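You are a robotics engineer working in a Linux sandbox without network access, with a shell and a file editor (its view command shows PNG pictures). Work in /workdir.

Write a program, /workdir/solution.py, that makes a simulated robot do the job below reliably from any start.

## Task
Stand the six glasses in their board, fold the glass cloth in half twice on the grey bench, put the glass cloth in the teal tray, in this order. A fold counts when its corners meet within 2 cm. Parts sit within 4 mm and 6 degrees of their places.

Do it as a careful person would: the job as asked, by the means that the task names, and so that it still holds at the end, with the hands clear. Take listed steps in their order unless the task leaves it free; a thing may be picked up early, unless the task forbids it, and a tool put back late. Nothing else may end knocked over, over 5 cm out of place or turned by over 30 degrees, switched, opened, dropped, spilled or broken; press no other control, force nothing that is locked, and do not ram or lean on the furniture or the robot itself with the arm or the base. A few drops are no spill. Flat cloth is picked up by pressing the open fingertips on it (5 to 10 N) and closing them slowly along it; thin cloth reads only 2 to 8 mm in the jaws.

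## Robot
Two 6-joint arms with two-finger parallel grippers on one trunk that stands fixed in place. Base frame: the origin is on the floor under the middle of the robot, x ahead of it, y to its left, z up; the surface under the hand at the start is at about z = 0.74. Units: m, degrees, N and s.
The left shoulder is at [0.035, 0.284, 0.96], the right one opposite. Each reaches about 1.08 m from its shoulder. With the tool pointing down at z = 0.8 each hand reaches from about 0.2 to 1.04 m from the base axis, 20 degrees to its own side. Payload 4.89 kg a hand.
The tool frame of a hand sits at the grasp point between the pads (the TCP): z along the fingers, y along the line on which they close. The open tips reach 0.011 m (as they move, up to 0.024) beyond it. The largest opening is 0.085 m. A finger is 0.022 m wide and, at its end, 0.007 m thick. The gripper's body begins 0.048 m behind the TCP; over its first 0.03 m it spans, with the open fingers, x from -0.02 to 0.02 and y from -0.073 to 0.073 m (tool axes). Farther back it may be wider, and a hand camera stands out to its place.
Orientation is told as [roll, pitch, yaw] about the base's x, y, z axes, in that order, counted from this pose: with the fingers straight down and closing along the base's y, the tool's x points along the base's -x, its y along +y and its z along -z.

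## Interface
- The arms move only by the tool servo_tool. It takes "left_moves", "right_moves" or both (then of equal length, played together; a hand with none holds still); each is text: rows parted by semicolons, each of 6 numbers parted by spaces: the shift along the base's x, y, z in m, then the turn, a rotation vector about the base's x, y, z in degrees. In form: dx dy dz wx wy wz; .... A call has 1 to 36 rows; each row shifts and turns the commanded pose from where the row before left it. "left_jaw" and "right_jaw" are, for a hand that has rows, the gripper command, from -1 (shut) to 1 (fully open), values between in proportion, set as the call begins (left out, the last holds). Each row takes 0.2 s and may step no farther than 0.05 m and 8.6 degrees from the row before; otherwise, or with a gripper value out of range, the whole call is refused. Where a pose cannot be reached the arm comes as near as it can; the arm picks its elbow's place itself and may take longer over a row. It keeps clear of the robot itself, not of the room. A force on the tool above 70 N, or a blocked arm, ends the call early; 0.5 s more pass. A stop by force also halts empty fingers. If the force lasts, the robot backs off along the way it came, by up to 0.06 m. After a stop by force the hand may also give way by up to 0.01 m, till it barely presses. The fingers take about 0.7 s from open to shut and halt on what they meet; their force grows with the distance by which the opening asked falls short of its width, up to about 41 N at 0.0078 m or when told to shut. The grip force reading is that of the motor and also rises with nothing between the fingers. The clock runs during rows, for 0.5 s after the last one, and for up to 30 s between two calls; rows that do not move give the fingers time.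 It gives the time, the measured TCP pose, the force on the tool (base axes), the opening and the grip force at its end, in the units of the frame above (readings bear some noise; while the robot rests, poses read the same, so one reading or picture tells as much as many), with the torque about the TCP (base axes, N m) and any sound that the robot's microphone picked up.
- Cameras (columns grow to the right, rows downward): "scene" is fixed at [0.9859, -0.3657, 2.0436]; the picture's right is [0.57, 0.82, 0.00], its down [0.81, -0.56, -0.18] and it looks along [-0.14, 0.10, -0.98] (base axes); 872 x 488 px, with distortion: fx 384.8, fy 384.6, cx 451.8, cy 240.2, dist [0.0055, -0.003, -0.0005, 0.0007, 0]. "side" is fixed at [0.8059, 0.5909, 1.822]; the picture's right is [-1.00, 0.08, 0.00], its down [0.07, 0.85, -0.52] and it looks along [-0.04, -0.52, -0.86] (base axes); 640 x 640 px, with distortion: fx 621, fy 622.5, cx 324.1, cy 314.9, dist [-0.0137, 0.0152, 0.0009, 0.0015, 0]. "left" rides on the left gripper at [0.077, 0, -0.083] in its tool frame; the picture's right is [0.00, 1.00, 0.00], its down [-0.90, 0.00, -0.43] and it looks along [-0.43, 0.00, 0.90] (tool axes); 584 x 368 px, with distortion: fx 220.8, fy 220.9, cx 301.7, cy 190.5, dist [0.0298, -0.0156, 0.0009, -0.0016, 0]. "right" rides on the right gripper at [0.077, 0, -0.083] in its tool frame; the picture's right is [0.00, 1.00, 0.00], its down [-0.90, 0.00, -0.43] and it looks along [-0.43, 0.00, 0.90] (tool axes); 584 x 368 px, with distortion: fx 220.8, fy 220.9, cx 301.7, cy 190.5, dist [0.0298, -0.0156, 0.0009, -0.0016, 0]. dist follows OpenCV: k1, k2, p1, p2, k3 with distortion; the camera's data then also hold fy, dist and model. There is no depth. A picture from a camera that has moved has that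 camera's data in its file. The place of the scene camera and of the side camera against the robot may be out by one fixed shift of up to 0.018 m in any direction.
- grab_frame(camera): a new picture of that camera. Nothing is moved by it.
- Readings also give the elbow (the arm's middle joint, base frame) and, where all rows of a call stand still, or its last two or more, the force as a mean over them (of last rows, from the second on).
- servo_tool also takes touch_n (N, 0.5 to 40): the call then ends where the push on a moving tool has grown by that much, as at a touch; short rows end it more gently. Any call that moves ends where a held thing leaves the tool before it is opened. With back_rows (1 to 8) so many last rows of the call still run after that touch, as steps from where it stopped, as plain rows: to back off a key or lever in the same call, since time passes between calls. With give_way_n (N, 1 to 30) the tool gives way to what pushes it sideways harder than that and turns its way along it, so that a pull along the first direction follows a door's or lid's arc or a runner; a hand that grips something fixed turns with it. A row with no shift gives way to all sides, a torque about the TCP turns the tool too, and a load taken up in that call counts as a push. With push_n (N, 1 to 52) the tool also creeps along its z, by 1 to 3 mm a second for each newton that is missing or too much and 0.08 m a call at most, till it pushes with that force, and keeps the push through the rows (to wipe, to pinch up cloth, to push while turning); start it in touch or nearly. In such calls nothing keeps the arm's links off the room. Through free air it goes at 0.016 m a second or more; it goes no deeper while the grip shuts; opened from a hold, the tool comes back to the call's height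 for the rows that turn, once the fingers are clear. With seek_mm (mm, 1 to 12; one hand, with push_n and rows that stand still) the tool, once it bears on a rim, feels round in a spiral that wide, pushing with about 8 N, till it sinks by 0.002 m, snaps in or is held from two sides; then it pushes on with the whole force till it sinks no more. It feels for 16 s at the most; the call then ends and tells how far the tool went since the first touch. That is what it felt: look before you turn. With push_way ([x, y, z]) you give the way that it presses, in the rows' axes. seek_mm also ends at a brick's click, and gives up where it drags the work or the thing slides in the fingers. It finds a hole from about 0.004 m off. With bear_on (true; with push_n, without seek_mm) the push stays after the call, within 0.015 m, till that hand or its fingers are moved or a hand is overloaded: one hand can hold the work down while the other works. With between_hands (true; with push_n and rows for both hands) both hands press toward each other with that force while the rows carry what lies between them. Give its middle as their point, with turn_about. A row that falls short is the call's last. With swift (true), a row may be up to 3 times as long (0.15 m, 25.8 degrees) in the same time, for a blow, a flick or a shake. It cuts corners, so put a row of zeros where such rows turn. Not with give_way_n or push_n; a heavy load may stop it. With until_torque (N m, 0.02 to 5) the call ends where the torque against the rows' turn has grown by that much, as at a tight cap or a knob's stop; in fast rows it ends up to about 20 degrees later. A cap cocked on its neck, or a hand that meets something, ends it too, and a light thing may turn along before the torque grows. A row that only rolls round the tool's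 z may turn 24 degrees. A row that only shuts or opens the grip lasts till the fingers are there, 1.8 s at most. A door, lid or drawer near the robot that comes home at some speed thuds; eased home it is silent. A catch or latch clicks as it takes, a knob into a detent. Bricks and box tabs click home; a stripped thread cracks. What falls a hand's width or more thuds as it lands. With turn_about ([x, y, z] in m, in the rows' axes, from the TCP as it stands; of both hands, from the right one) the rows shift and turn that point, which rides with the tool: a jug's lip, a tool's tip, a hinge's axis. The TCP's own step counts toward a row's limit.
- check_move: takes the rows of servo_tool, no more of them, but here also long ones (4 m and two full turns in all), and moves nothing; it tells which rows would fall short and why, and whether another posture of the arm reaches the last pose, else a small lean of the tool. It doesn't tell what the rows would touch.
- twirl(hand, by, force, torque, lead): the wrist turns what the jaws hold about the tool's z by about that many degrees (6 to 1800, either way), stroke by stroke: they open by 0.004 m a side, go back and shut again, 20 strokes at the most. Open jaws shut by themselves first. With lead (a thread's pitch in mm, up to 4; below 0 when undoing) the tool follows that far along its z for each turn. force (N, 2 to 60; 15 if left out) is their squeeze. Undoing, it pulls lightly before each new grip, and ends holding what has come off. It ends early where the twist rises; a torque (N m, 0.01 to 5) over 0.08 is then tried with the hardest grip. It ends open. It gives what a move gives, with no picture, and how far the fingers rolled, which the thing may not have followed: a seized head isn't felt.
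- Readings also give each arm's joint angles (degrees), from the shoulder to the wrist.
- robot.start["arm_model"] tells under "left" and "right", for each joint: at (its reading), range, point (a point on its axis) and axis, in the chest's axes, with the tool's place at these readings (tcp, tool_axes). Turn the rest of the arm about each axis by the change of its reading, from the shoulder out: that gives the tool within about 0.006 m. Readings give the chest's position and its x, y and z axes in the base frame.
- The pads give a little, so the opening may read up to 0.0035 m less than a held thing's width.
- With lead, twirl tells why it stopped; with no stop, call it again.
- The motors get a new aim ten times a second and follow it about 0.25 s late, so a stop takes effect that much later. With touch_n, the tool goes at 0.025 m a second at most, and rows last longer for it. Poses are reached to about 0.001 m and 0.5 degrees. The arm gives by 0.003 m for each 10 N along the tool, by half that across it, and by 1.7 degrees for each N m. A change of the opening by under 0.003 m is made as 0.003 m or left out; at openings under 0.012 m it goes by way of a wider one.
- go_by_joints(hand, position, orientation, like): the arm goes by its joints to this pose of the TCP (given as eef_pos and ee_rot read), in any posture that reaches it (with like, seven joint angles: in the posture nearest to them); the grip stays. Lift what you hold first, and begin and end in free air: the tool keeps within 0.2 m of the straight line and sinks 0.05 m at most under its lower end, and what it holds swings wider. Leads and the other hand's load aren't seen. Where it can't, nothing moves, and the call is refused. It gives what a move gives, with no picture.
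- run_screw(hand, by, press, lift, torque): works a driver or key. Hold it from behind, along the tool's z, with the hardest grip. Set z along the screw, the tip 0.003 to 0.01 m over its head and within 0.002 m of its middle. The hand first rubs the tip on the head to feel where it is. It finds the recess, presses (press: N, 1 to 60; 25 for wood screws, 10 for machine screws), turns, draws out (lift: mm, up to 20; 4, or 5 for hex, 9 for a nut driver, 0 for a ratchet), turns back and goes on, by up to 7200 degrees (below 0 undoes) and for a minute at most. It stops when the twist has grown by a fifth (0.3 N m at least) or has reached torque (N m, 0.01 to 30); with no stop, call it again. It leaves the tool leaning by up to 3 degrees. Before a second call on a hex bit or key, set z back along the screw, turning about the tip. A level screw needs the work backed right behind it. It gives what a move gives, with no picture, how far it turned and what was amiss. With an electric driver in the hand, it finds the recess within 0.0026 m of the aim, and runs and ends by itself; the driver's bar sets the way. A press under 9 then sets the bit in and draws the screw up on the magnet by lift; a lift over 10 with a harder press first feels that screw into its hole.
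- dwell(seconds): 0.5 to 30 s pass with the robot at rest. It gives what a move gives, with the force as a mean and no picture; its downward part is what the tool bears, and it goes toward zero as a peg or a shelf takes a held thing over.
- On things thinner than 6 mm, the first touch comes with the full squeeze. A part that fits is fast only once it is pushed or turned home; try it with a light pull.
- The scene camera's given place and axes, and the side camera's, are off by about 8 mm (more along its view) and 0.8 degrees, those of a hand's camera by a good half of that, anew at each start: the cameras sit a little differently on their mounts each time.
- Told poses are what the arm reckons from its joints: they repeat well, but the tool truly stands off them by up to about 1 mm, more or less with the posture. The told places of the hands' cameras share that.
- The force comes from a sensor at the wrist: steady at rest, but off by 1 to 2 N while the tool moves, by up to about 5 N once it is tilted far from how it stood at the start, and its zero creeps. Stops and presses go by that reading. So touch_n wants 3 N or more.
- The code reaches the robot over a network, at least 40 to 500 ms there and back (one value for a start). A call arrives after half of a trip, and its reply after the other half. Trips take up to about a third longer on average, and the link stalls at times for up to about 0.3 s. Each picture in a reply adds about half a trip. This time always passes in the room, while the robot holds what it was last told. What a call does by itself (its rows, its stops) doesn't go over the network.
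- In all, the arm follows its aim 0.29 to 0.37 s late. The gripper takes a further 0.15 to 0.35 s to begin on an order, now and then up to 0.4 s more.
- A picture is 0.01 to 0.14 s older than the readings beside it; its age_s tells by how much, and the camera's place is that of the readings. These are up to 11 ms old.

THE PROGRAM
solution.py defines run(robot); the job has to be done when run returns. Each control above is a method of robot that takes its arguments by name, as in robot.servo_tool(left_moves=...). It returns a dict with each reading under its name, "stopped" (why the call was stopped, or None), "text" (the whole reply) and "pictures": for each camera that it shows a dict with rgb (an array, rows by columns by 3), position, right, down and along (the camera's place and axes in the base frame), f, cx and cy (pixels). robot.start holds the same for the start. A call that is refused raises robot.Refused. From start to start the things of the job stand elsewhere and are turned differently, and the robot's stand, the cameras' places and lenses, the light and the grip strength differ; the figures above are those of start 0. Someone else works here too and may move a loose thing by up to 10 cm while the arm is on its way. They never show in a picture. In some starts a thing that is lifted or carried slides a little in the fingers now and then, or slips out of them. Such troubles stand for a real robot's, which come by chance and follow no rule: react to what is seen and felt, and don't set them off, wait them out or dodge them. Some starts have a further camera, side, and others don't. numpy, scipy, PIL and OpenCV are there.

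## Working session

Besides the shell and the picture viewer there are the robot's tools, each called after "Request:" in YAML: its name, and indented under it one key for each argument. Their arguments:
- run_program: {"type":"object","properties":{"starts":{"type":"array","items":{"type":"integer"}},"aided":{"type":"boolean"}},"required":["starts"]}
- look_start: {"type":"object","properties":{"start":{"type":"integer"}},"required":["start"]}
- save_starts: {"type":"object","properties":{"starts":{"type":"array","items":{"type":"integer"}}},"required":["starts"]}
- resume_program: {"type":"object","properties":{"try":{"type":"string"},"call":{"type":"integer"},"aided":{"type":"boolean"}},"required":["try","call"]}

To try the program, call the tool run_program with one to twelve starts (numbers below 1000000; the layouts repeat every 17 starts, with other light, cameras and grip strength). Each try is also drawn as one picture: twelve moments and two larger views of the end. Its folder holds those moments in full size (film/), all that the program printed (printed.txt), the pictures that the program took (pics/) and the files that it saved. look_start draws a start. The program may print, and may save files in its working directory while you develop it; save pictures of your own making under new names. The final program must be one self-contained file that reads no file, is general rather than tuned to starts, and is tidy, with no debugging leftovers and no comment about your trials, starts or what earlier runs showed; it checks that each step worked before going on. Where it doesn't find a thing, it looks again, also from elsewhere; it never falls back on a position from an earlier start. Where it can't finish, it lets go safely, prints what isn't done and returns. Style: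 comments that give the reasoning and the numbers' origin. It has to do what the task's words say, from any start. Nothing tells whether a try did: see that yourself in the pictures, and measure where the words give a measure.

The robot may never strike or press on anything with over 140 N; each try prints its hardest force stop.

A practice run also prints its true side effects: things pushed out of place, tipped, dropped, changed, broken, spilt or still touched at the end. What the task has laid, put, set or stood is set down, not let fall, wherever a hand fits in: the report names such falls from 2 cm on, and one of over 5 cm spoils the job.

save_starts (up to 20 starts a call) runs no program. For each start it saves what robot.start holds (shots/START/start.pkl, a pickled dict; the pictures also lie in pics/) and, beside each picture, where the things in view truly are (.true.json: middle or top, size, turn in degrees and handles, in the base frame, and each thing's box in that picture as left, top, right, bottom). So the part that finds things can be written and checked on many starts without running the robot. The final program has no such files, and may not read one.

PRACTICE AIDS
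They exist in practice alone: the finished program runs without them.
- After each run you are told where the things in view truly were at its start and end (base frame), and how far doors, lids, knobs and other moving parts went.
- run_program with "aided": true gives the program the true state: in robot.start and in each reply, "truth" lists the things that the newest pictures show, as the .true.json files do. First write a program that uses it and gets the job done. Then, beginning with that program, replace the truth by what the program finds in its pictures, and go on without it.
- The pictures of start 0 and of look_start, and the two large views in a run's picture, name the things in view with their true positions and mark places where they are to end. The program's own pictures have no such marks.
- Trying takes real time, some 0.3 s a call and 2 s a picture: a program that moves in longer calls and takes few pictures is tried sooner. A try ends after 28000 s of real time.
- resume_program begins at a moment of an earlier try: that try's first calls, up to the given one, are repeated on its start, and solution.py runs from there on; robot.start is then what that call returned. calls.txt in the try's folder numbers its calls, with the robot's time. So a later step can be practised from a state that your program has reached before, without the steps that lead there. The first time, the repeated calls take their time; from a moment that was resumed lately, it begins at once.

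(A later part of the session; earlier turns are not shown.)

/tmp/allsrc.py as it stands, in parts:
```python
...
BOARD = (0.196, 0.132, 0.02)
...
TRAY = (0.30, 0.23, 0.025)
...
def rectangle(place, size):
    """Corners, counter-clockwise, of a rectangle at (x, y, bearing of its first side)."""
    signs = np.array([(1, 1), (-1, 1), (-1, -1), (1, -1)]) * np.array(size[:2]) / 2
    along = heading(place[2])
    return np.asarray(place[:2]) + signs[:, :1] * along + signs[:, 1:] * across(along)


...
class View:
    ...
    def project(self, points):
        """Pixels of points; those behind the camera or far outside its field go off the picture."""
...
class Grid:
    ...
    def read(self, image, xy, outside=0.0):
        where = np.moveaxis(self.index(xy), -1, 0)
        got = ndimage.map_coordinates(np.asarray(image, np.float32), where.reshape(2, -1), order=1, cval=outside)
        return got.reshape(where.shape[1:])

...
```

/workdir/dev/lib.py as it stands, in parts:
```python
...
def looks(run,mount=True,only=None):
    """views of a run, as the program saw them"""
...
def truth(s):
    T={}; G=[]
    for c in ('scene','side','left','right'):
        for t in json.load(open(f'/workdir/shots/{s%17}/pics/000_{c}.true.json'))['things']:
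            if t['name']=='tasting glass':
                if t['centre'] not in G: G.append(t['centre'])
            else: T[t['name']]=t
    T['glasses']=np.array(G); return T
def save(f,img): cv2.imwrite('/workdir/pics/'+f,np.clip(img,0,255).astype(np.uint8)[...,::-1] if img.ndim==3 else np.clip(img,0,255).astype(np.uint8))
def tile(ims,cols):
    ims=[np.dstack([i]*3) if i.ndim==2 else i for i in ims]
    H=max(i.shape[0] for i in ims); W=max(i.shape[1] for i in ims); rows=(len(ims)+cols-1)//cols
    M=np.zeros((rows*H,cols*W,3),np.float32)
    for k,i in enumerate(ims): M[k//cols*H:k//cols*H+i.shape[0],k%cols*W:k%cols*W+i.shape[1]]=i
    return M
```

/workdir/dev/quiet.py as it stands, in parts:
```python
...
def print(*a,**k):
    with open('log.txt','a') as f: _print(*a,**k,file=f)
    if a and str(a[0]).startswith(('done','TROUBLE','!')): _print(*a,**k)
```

Request:
run_program:
  starts: [1,2,3,7]
  aided: true

```text
start 1: the program ran to its end; ended at 173 s after 108 calls; force stops 0; side effects: none; picture: runs/041_start1/film.png
truly, at the start (base frame, m): tasting board middle [0.835, 0.023, 0.75], turned -95.0 degrees; tasting glass middle [0.5, 0.268, 0.77], turned -143.0 degrees; tasting glass middle [0.587, 0.037, 0.77], turned 98.0 degrees; tasting glass middle [0.764, 0.248, 0.77], turned 125.0 degrees; tasting glass middle [0.544, 0.368, 0.77], turned 25.0 degrees; tasting glass middle [0.661, 0.151, 0.77], turned 177.0 degrees; tasting glass middle [0.784, 0.344, 0.77], turned 136.0 degrees; glass cloth middle [0.636, -0.231, 0.761], its own corners [[0.627, -0.133, 0.755], [0.708, -0.168, 0.742], [0.681, -0.213, 0.808], [0.557, -0.34, 0.741]], 24% lying open; grey bench top [0.78, -0.15, 0.74], turned -90.0 degrees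; linen tray top [0.743, -0.47, 0.744], turned -89.0 degrees; teal tray middle [0.743, -0.47, 0.752], turned -89.0 degrees
truly, at the end (base frame, m): tasting board middle [0.835, 0.023, 0.75], turned -95.0 degrees; tasting glass middle [0.804, 0.025, 0.776], turned -143.0 degrees; tasting glass middle [0.798, -0.038, 0.776], turned 98.0 degrees; tasting glass middle [0.867, 0.021, 0.776], turned 140.0 degrees; tasting glass middle [0.809, 0.089, 0.776], turned 25.0 degrees; tasting glass middle [0.861, -0.043, 0.776], turned 177.0 degrees; tasting glass middle [0.872, 0.084, 0.776], turned 136.0 degrees; glass cloth middle [0.636, -0.231, 0.761], its own corners [[0.627, -0.133, 0.755], [0.708, -0.168, 0.742], [0.681, -0.213, 0.808], [0.557, -0.34, 0.741]], 24% lying open; grey bench top [0.78, -0.15, 0.74], turned -90.0 degrees; linen tray top [0.743, -0.47, 0.744], turned -89.0 degrees
done 108 173.4

start 2: the program ran to its end; ended at 325 s after 178 calls; force stops 0; side effects: none; picture: runs/041_start2/film.png
truly, at the start (base frame, m): tasting board middle [0.833, 0.342, 0.75], turned 157.0 degrees; tasting glass middle [0.593, 0.562, 0.77], turned 136.0 degrees; tasting glass middle [0.509, 0.332, 0.77], turned -74.0 degrees; tasting glass middle [0.515, 0.234, 0.77], turned -79.0 degrees; tasting glass middle [0.587, 0.458, 0.77], turned -24.0 degrees; tasting glass middle [0.5, 0.462, 0.77], turned 110.0 degrees; tasting glass middle [0.715, 0.194, 0.77], turned 75.0 degrees; glass cloth middle [0.621, 0.023, 0.762], its own corners [[0.606, 0.121, 0.758], [0.689, 0.069, 0.742], [0.659, 0.037, 0.802], [0.529, -0.084, 0.741]], 24% lying open; grey bench top [0.78, 0.05, 0.74], turned -90.0 degrees; linen tray top [0.714,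 -0.316, 0.744], turned -113.0 degrees; teal tray middle [0.714, -0.316, 0.752], turned -113.0 degrees
truly, at the end (base frame, m): tasting board middle [0.833, 0.341, 0.75], turned 157.0 degrees; tasting glass middle [0.846, 0.371, 0.776], turned 136.0 degrees; tasting glass middle [0.88, 0.286, 0.776], turned -74.0 degrees; tasting glass middle [0.762, 0.336, 0.776], turned -80.0 degrees; tasting glass middle [0.787, 0.395, 0.776], turned 53.0 degrees; tasting glass middle [0.821, 0.311, 0.776], turned 110.0 degrees; tasting glass middle [0.903, 0.345, 0.776], turned 73.0 degrees; glass cloth middle [0.621, 0.023, 0.762], its own corners [[0.606, 0.121, 0.758], [0.689, 0.069, 0.742], [0.659, 0.037, 0.802], [0.529, -0.084, 0.741]], 24% lying open; grey bench top [0.78, 0.05, 0.74], turned -90.0 degrees; linen tray top [0.714, -0.316, 0.744], turned -113.0 degrees; teal tray middle [0.714, -0.316, 0.752], turned -113.0 degrees
done 178 324.7

start 3: the program ran to its end; ended at 357 s after 180 calls; force stops 0; side effects: none; picture: runs/041_start3/film.png
truly, at the start (base frame, m): tasting board middle [0.916, 0.388, 0.75], turned 165.0 degrees; tasting glass middle [0.629, 0.261, 0.77], turned -47.0 degrees; tasting glass middle [0.908, 0.243, 0.77], turned 74.0 degrees; tasting glass middle [0.833, 0.11, 0.77], turned -156.0 degrees; tasting glass middle [0.706, 0.118, 0.77], turned -37.0 degrees; tasting glass middle [0.708, 0.327, 0.77], turned 107.0 degrees; tasting glass middle [0.69, 0.443, 0.77], turned 165.0 degrees; glass cloth middle [0.832, -0.084, 0.76], its own corners [[0.799, 0.018, 0.756], [0.896, -0.015, 0.742], [0.862, -0.078, 0.783], [0.759, -0.196, 0.742]], 27% lying open; grey bench top [0.88, -0.05, 0.74], turned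 -90.0 degrees; linen tray top [0.853, -0.368, 0.744], turned -69.0 degrees; teal tray middle [0.853, -0.368, 0.752], turned -69.0 degrees
truly, at the end (base frame, m): tasting board middle [0.917, 0.388, 0.75], turned 165.0 degrees; tasting glass middle [0.908, 0.357, 0.776], turned -47.0 degrees; tasting glass middle [0.986, 0.404, 0.776], turned 75.0 degrees; tasting glass middle [0.97, 0.341, 0.776], turned -156.0 degrees; tasting glass middle [0.847, 0.373, 0.776], turned -20.0 degrees; tasting glass middle [0.863, 0.435, 0.776], turned 35.0 degrees; tasting glass middle [0.925, 0.419, 0.776], turned 165.0 degrees; glass cloth middle [0.832, -0.084, 0.76], its own corners [[0.799, 0.018, 0.756], [0.896, -0.015, 0.742], [0.862, -0.078, 0.783], [0.759, -0.196, 0.742]], 27% lying open; grey bench top [0.88, -0.05, 0.74], turned -90.0 degrees; linen tray top [0.853, -0.368, 0.744], turned -69.0 degrees
done 180 356.7

start 7: the program ran to its end; ended at 357 s after 180 calls; force stops 0; side effects: none; picture: runs/041_start7/film.png
truly, at the start (base frame, m): tasting board middle [0.876, 0.242, 0.75], turned 19.0 degrees; tasting glass middle [0.677, 0.318, 0.77], turned -43.0 degrees; tasting glass middle [0.755, 0.432, 0.77], turned -142.0 degrees; tasting glass middle [0.616, 0.231, 0.77], turned 120.0 degrees; tasting glass middle [0.513, 0.418, 0.77], turned -33.0 degrees; tasting glass middle [0.603, 0.341, 0.77], turned -2.0 degrees; tasting glass middle [0.559, 0.116, 0.77], turned 153.0 degrees; glass cloth middle [0.673, -0.078, 0.76], its own corners [[0.639, 0.025, 0.749], [0.738, -0.01, 0.742], [0.674, -0.071, 0.792], [0.599, -0.199, 0.741]], 25% lying open; grey bench top [0.78, 0.0, 0.74], turned -90.0 degrees; linen tray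 top [0.757, -0.401, 0.744], turned -101.0 degrees; teal tray middle [0.757, -0.401, 0.752], turned -101.0 degrees
truly, at the end (base frame, m): tasting board middle [0.876, 0.242, 0.75], turned 19.0 degrees; tasting glass middle [0.926, 0.293, 0.776], turned -42.0 degrees; tasting glass middle [0.947, 0.232, 0.776], turned -142.0 degrees; tasting glass middle [0.887, 0.212, 0.776], turned 120.0 degrees; tasting glass middle [0.866, 0.272, 0.776], turned -33.0 degrees; tasting glass middle [0.827, 0.191, 0.776], turned -81.0 degrees; tasting glass middle [0.806, 0.251, 0.776], turned -33.0 degrees; glass cloth middle [0.673, -0.078, 0.76], its own corners [[0.639, 0.025, 0.749], [0.738, -0.01, 0.742], [0.674, -0.071, 0.792], [0.599, -0.199, 0.741]], 25% lying open; grey bench top [0.78, 0.0, 0.74], turned -90.0 degrees; linen tray top [0.757, -0.401, 0.744], turned -101.0 degrees
done 180 356.4
```

```bash
cd /workdir; for s in 1 2 3 7; do echo == $s; grep -E "fallen|TRUE|grasp|stock|LAID|STOP" runs/041_start$s/log.txt | cut -c1-220; done
```

```text
== 1
  stock set() 6 []
  stock {0, 1, 2, 3, 4, 5} 0 []
== 2
  stock set() 6 []
   [34 t=62.8] STOP stopped in row 3 (left hand): the held thing left the tool; the commanded pose is now the 
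LAID 44
  stock set() 4 [array([0.694, 0.542]), array([0.57 , 0.294])]
  stock {2, 3, 4, 5} 0 [array([0.57, 0.29]), array([0.738, 0.562])]
  fallen [  0.7344   0.5682   0.7579 -58.1382 -60.483 ] 83.8942398097863 [0.65, 0.53, 0.66, 0.53, 0.39, 0.64, 0.51, 0.38]
  TRUE [([0.565, 0.289, 0.76], 85), ([0.734, 0.569, 0.76], 85)]
  grasp [ 0.7196  0.5528  0.7712 22.1758 23.0702 46.1324] -32 50.0 [  0.7182   0.5409   0.849  -38.3022 -32.1394  40.    ]
  stock {2, 3, 4, 5} 1 [array([0.566, 0.298])]
  stock {1, 2, 3, 4, 5} 0 [array([0.57 , 0.294])]
  fallen [ 0.5652  0.2892  0.7596 55.962  61.6964] 83.2957374313582 [0.72, 0.48, 0.69, 0.46, 0.46, 0.72, 0.33, 0.48]
  TRUE [([0.565, 0.289, 0.76], 85)]
  grasp [   0.5795    0.305     0.7732  -21.4991  -23.7021 -132.2097] -32 50.0 [   0.5698    0.2991    0.849    38.3022   32.1394 -140.    ]
  stock {1, 2, 3, 4, 5} 1 []
  stock {0, 1, 2, 3, 4, 5} 0 []
== 3
  stock set() 6 []
LAID 46
  stock set() 4 [array([0.706, 0.034]), array([0.762, 0.238])]
  stock {2, 3, 4, 5} 0 [array([0.73 , 0.066]), array([0.758, 0.23 ])]
  fallen [  0.7642   0.2268   0.759  -23.2048  82.2648] 85.47491784772585 [0.81, 0.55, 0.5, 0.5, 0.81, 0.8, 0.53, 0.81]
  TRUE [([0.716, 0.032, 0.76], 85), ([0.763, 0.225, 0.76], 85)]
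  grasp [  0.7584   0.2473   0.772    8.6874 -30.7982 -74.2476] -32 50.0 [  0.7599   0.2354   0.849   -8.6824  49.2404 -80.    ]
  stock {2, 3, 4, 5} 1 [array([0.734, 0.078])]
  stock {1, 2, 3, 4, 5} 0 [array([0.706, 0.034])]
  fallen [ 0.718   0.0334  0.7595  5.7469 84.6846] 84.87936433340433 [0.78, 0.78, 0.52, 0.47, 0.53, 0.78, 0.34, 0.78]
  TRUE [([0.716, 0.032, 0.76], 85)]
  grasp [  0.7194   0.0547   0.7726  -2.1666 -31.9266 -93.8823] -32 50.0 [   0.7098    0.0471    0.849    38.3022   32.1394 -140.    ]
  stock {1, 2, 3, 4, 5} 1 []
  stock {0, 1, 2, 3, 4, 5} 0 []
== 7
  stock set() 6 []
LAID 46
  stock set() 4 [array([0.562, 0.062]), array([0.614, 0.45 ])]
  stock {2, 3, 4, 5} 0 [array([0.566, 0.058]), array([0.63 , 0.442])]
  fallen [  0.6414   0.4857   0.7581 -49.1014 -70.0987] 85.58493480962429 [0.64, 0.67, 0.5, 0.44, 0.47, 0.63, 0.51, 0.61]
  TRUE [([0.641, 0.487, 0.76], 85), ([0.569, 0.053, 0.76], 85)]
  grasp [ 0.6292  0.4682  0.7711 18.3589 26.2097 54.9903] -32 50.0 [  0.6354   0.4793   0.849  -25.     -43.3013  60.    ]
  stock {2, 3, 4, 5} 1 [array([0.566, 0.066])]
  stock {0, 2, 3, 4, 5} 0 [array([0.562, 0.066])]
  fallen [  0.569    0.0521   0.759  -81.1905  24.8194] 84.89936068270944 [0.73, 0.73, 0.52, 0.47, 0.47, 0.73, 0.3, 0.38]
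  TRUE [([0.569, 0.053, 0.76], 85)]
  grasp [  0.5486   0.0583   0.7721  30.6021  -9.3549 -16.9981] -32 50.0 [  0.5542   0.0689   0.849  -38.3022 -32.1394  40.    ]
  stock {0, 2, 3, 4, 5} 1 []
  stock {0, 1, 2, 3, 4, 5} 0 []
```

```bash
cd /workdir; cat dev/base0.py | cut -c1-220; for r in 033 034 036 037; do echo "=== $r"; awk '/^def run\(robot\)/{f=1} f' runs/${r}_start0/solution.py | cut -c1-330; done
```

```text
import time, math
import numpy as np, cv2
from scipy.spatial.transform import Rotation as Rot
R0=np.diag([-1.,1.,-1.])
def rot(roll=0,pitch=0,yaw=0): return Rot.from_euler('xyz',[roll,pitch,yaw],degrees=True).as_matrix()@R0
class Bot:
    def __init__(s,robot):
        s.r=robot; s.last=robot.start; s.truth=robot.start.get('truth')
    def pos(s,h): return np.array(s.last[h+'_eef_pos'])
    def R(s,h): return rot(*s.last[h+'_ee_rot'])
    def call(s,name,**k):
        t=time.time(); r=getattr(s.r,name)(**k)
        if 'left_eef_pos' in r: s.last=r
        if r.get('truth'): s.truth=r['truth']
        print(f"[{name} real {time.time()-t:.1f} t={r.get('t')} stop={r.get('stopped')} pics={list(r.get('pictures') or {})}]",flush=True)
        return r
    def move(s,goals,step=0.045,jaw={},hold=0,**kw):
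        n=1; D={}
        for h,(p,R) in goals.items():
            d=np.array(p)-s.pos(h) if p is not None else np.zeros(3)
            w=Rot.from_matrix(R@s.R(h).T).as_rotvec(degrees=True) if R is not None else np.zeros(3)
            D[h]=np.r_[d,w]; n=max(n,math.ceil(np.linalg.norm(d)/step),math.ceil(np.linalg.norm(w)/8))
        a={}
        for h in D:
            a[h+'_moves']=';'.join([' '.join('%.5f'%v for v in D[h]/n)]*n+['0 0 0 0 0 0']*hold)
            if h in jaw: a[h+'_jaw']=jaw[h]
        return s.call('servo_tool',**a,**kw)
    def grab(s,c): return s.call('grab_frame',camera=c)
    def thing(s,name): return [t for t in s.truth if t['name']==name]
=== 033
def run(robot):
    robot=Spy(robot); A=Arms(robot); A.aim['right'][5]=near_yaw(A.aim['right'][5],180,360); C=corners(robot,'scene')
    robot.mid=np.array(robot.T['glass cloth']['centre'][:2])
    A.go({'left':pose((0.5,0.4),1.0,0),'right':pose((0.66,-0.05),0.9,90)}); A.go({'right':pose((0.66,-0.05),0.9,0)})
    to_tray(robot,A,np.array([0.648,-0.04]),heading(-90))
=== 034
def run(robot):
    robot=Spy(robot); A=Arms(robot); A.aim['right'][5]=near_yaw(A.aim['right'][5],180,360); C=corners(robot,'scene')
    robot.mid=np.array(robot.T['glass cloth']['centre'][:2])
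    A.go({'left':pose((0.5,0.4),1.0,0),'right':pose((0.66,-0.05),0.9,90)}); A.go({'right':pose((0.66,-0.05),0.9,0)})
    to_tray(robot,A,np.array([0.648,-0.025]),heading(-90),0.055,0.06)
=== 036
def run(robot):
    robot=Spy(robot); A=Arms(robot); A.aim['right'][5]=near_yaw(A.aim['right'][5],180,360)
    PT={'right':-8,'left':-24}
    P=lambda x,z,b=0,a=0:{h:rolled(tip_pose(np.array([x,-0.05])+0.044*heading(b)*SIDE[h],TOP+0.004+z,b-180 if h=='left' else b,PT[h]),heading(0),a) for h in HANDS}
    P=lambda x,z,b=90,a=0:{h:rolled(tip_pose(np.array([x,-0.05])+0.044*heading(b)*SIDE[h],TOP+0.004+z,b-180 if h=='left' else b,PT[h]),heading(0),a) for h in HANDS}
    W=[P(0.6,0.25,180),P(0.52,0.25,135),P(0.44,0.25,90)]
    A.go({h:[w[h] for w in W] for h in HANDS},speed=0.12,ramp=3)
    for z0,z1,a in ((0.012,0.006,0),(0.08,0.006,0),(0.02,0.012,30)):
        A.go(P(0.45,z0,90,a),speed=0.15,ramp=3,wait=2); brief(robot,'down')
        A.go(P(0.735,z1,90,a),speed=0.12,ramp=2); brief(robot,str((z0,a)))
        A.go({h:[P(0.6,0.2)[h],P(0.45,0.24)[h]] for h in HANDS},speed=0.2,ramp=2)
=== 037
def run(robot):
    robot=Spy(robot); A=Arms(robot); h='right'
    P=lambda x,z,a=0:{h:rolled(tip_pose((x,-0.08),TOP+0.002+z,90,0),heading(0),a)}
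    A.go(P(0.44,0.25),speed=0.12,ramp=3)
    for z0,z1,a in ((0.012,0.006,0),(0.06,0.006,0),(0.02,0.012,30)):
        A.go(P(0.45,z0,a),speed=0.15,ramp=3,wait=2); brief(robot,'down')
        A.go(P(0.735,z1,a),speed=0.12,ramp=2); brief(robot,str((z0,a)))
        if not a: A.go({h:[P(0.6,0.2)[h],P(0.45,0.24)[h]]},speed=0.2,ramp=2)
```

```bash
cd /workdir; cat runs/037_start0/printed.txt | cut -c1-250 | head -40; python3 - <<'E'
exec(open('/workdir/dev/lib.py').read())
for s in range(17):
    T=truth(s); b=T['grey bench']; t=T['linen tray']; d=T['tasting board']; e=b['top'][0]-0.34
    R=rectangle((*d['centre'][:2],d['yaw']),BOARD); Q=rectangle((*t['top'][:2],t['yaw']+90),TRAY)
    print(s,'edge %.2f left %.2f'%(e,b['top'][1]+0.59),'board near %.3f y %.2f..%.2f'%(R[:,0].min()-e,R[:,1].min(),R[:,1].max()),'tray near %.3f ymax %.2f at x %.2f'%(Q[:,0].min()-e,Q[:,1].max(),Q[Q[:,1].argmax(),0]-e))
E
```

```text
down       [3] x[ 1 -6  0  5] y[ 4  0 -1 -2] z[ 1 -2 -2  2] max 12 top 0.777 [ 0.467 -0.001  0.562]
(0.012, 0) [5] x[-2 -1  2  1] y[ 8  0 -6 -4] z[ 0  1  1 -1] max 15 top 0.780 [ 0.539 -0.003  0.742]
down       [8] x[ -6 -10   1  15] y[ 9 -2 -3 -3] z[ 3  0 -2 -2] max 24 top 0.825 [0.434 0.004 0.609]
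(0.06, 0)  [10] x[-4  1  2  3] y[ 4 -1 -2 -2] z[ 3  2 -1 -3] max 11 top 0.783 [ 0.538 -0.002  0.744]
down       [13] x[-4 -5  0 10] y[ 0 -2  6 -4] z[ 2  0  0 -3] max 16 top 0.777 [ 0.462 -0.002  0.564]
(0.02, 30) [15] x[-1  1  2  0] y[ 3 -2  1 -4] z[ 3  2 -2 -3] max 9 top 0.777 [0.54  0.005 0.744]
0 edge 0.49 left 0.44 board near 0.287 y 0.06..0.27 tray near 0.076 ymax -0.31 at x 0.09
1 edge 0.44 left 0.44 board near 0.321 y -0.08..0.13 tray near 0.151 ymax -0.35 at x 0.45
2 edge 0.44 left 0.64 board near 0.277 y 0.24..0.44 tray near 0.091 ymax -0.15 at x 0.18
3 edge 0.54 left 0.54 board near 0.264 y 0.30..0.48 tray near 0.132 ymax -0.21 at x 0.41
4 edge 0.54 left 0.54 board near 0.219 y 0.20..0.41 tray near 0.093 ymax -0.29 at x 0.38
5 edge 0.49 left 0.49 board near 0.243 y 0.22..0.45 tray near 0.167 ymax -0.32 at x 0.18
6 edge 0.44 left 0.49 board near 0.282 y 0.13..0.35 tray near 0.039 ymax -0.27 at x 0.09
7 edge 0.44 left 0.59 board near 0.322 y 0.15..0.34 tray near 0.148 ymax -0.26 at x 0.19
8 edge 0.59 left 0.54 board near 0.417 y 0.10..0.31 tray near 0.077 ymax -0.23 at x 0.08
9 edge 0.49 left 0.44 board near 0.356 y 0.09..0.25 tray near 0.125 ymax -0.34 at x 0.40
10 edge 0.44 left 0.44 board near 0.331 y 0.02..0.22 tray near 0.037 ymax -0.41 at x 0.33
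11 edge 0.54 left 0.59 board near 0.267 y 0.11..0.28 tray near 0.043 ymax -0.26 at x 0.08
12 edge 0.44 left 0.44 board near 0.252 y 0.16..0.37 tray near 0.122 ymax -0.35 at x 0.40
13 edge 0.44 left 0.59 board near 0.199 y 0.24..0.38 tray near 0.162 ymax -0.26 at x 0.21
14 edge 0.49 left 0.54 board near 0.285 y 0.00..0.24 tray near 0.159 ymax -0.35 at x 0.17
15 edge 0.59 left 0.64 board near 0.344 y 0.24..0.41 tray near 0.085 ymax -0.14 at x 0.11
16 edge 0.54 left 0.44 board near 0.275 y -0.06..0.16 tray near 0.034 ymax -0.37 at x 0.33
```

```bash
cd /workdir; cat > /tmp/a.py <<'E'
exec(open('/workdir/dev/lib.py').read())
ims=[]
for r in ('040_start1','041_start2','041_start3','040_start4','041_start7','040_start8','039_start10','040_start12','040_start13','040_start15'):
    V=looks(r,only=[3,6]); v=V[0]; T=truth(int(r.split('start')[1]))
    c=v.project(np.array(T['glass cloth']['centre'])).astype(int)
    sl=(slice(max(0,c[1]-80),c[1]+80),slice(max(0,c[0]-100),c[0]+100))
    ims+=[v.rgb[sl],(v.yellow[sl]+0.1)*500]
    m=v.yellow[sl]; b=v.rgb[sl].mean(2); print(r,v.j['grey'],'cloth y',np.percentile(m[(m>0.08)&(m<0.5)&(b>60)],[10,50,90]).round(2),'bench',np.percentile(b[abs(m)<0.03],[50,99]).round(),'max',v.rgb.max())
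save('m.png',cv2.resize(tile(ims,4),None,fx=1.4,fy=1.4))
E
python3 /tmp/a.py
```

```text
040_start1 [1.0138065814971924, 0.9730085134506226, 1.014369249343872] cloth y [0.11 0.13 0.17] bench [100. 117.] max 182.82362
041_start2 [0.9905672669410706, 1.0007166862487793, 1.010347604751587] cloth y [0.11 0.12 0.17] bench [105. 127.] max 201.80524
041_start3 [0.9962242841720581, 0.9763379096984863, 1.0297523736953735] cloth y [0.1  0.11 0.15] bench [135. 160.] max 254.53961
040_start4 [0.9358566999435425, 1.0030256509780884, 1.062463641166687] cloth y [0.1  0.11 0.15] bench [157. 179.] max 254.7568
041_start7 [1.0432453155517578, 0.9708970785140991, 0.9873437881469727] cloth y [0.1  0.12 0.16] bench [140. 161.] max 254.96657
040_start8 [0.9702122211456299, 0.98578280210495, 1.0459750890731812] cloth y [0.1  0.12 0.16] bench [133. 164.] max 244.68767
039_start10 [1.055160403251648, 0.9816991090774536, 0.9630255699157715] cloth y [0.1  0.12 0.17] bench [114. 136.] max 218.88316
040_start12 [0.9720441699028015, 0.9967716336250305, 1.0317034721374512] cloth y [0.11 0.12 0.16] bench [ 92. 113.] max 169.35652
040_start13 [1.024397373199463, 0.9791499376296997, 0.9973800182342529] cloth y [0.1  0.12 0.16] bench [122. 148.] max 237.28055
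040_start15 [0.9609078168869019, 0.986428439617157, 1.05550217628479] cloth y [0.1  0.11 0.14] bench [138. 167.] max 234.66298
```

View /workdir/pics/m.png

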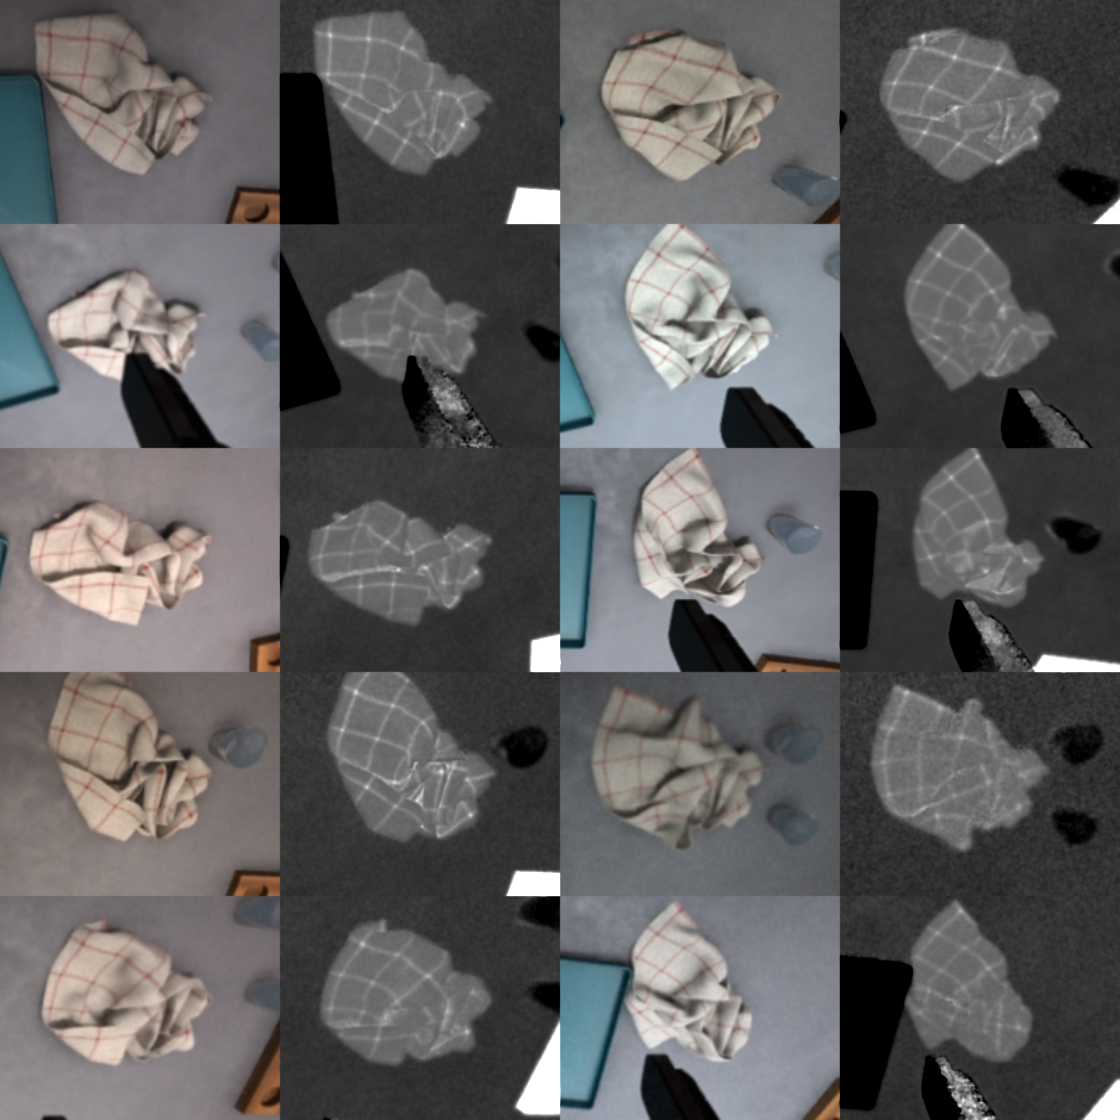

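```bash
cd /workdir; awk '/^def run\(robot\)/{f=1} f' runs/035_start0/solution.py | cut -c1-330; cat runs/035_start0/printed.txt | cut -c1-200; python3 - <<'E'
import pickle
s=pickle.load(open('/workdir/shots/0/start.pkl','rb')); print(s['arm_model']['right']['point'], list(s.keys()))
E
grep -n "arm_model" old/src_v1/*.py | head
```

```text
def run(robot):
    robot=Spy(robot); A=Arms(robot); A.aim['right'][5]=near_yaw(A.aim['right'][5],180,360); C=corners(robot,'scene')
    robot.mid=np.array(robot.T['glass cloth']['centre'][:2])
    A.go({'left':pose((0.5,0.4),1.0,0),'right':pose((0.66,-0.05),0.9,90)}); A.go({'right':pose((0.66,-0.05),0.9,0)})
    to_tray(robot,A,np.array([0.662,-0.032]),heading(-90),0.048,0.058,40)
 [1] t=0 real=1 [[0.702, -0.061, 0.741], [0.687, -0.08, 0.741], [0.693, -0.086, 0.747], [0.701, -0.084, 0.747]] open 0.26 top 0.768 
  shut [('right', '0.7684 7.9 0.0105')] 267.9
pinched    [7] x[ 6 -8 -4  4] y[14 -2 -5 -6] z[-4 -4  4  6] max 23 top 0.771 [ 0.696 -0.061  0.745]
up         [9] x[ 4 -8 -1  5] y[  7   5  -2 -11] z[ 6 -8 -3  3] max 23 top 0.964 [0.698 0.055 0.919]
ready      [11] x[-9 -5  2 12] y[ 5 -9 -1  4] z[ 5 -8 -3  4] max 25 top 0.925 [ 0.595 -0.363  0.878]
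laid       [13] x[-7  4  3  1] y[ 4 -8 -1  7] z[-1 -4  2  4] max 17 top 0.782 [ 0.785 -0.373  0.749]
upright    [15] x[-11   5   3   3] y[ 3 -9  0  7] z[-1 -1  0  2] max 20 top 0.781 [ 0.784 -0.373  0.746]
free       [18] x[-12   2   5   7] y[ 5 -9 -1  5] z[-2 -2  1  2] max 20 top 0.775 [ 0.816 -0.385  0.747]
[[0.06, -0.42, 0.0], [0.0694, -0.2823, 0.0], [0.0694, -0.2823, 0.0], [0.0867, -0.4148, 0.4242], [0.4681, -0.4408, 0.3373], [0.4767, -0.3141, 0.3373], [0.5765, -0.3209, 0.2373]] ['stopped', 'text', 't', 'left_eef_pos', 'left_ee_rot', 'left_contact_force', 'left_wrist_torque', 'left_grip_width', 'left_grasp_force', 'left_joint angles', 'left_elbow', 'right_eef_pos', 'right_ee_rot', 'right_contact_force', 'right_wrist_torque', 'right_grip_width', 'right_grasp_force', 'right_joint angles', 'right_elbow', 'chest position', 'chest axes', 'pictures', 'arm_model']
old/src_v1/10_core.py:84:    """Reach of one arm in the posture that it starts in, from the link lengths in arm_model."""
old/src_v1/10_core.py:87:        model = start["arm_model"][hand]
```

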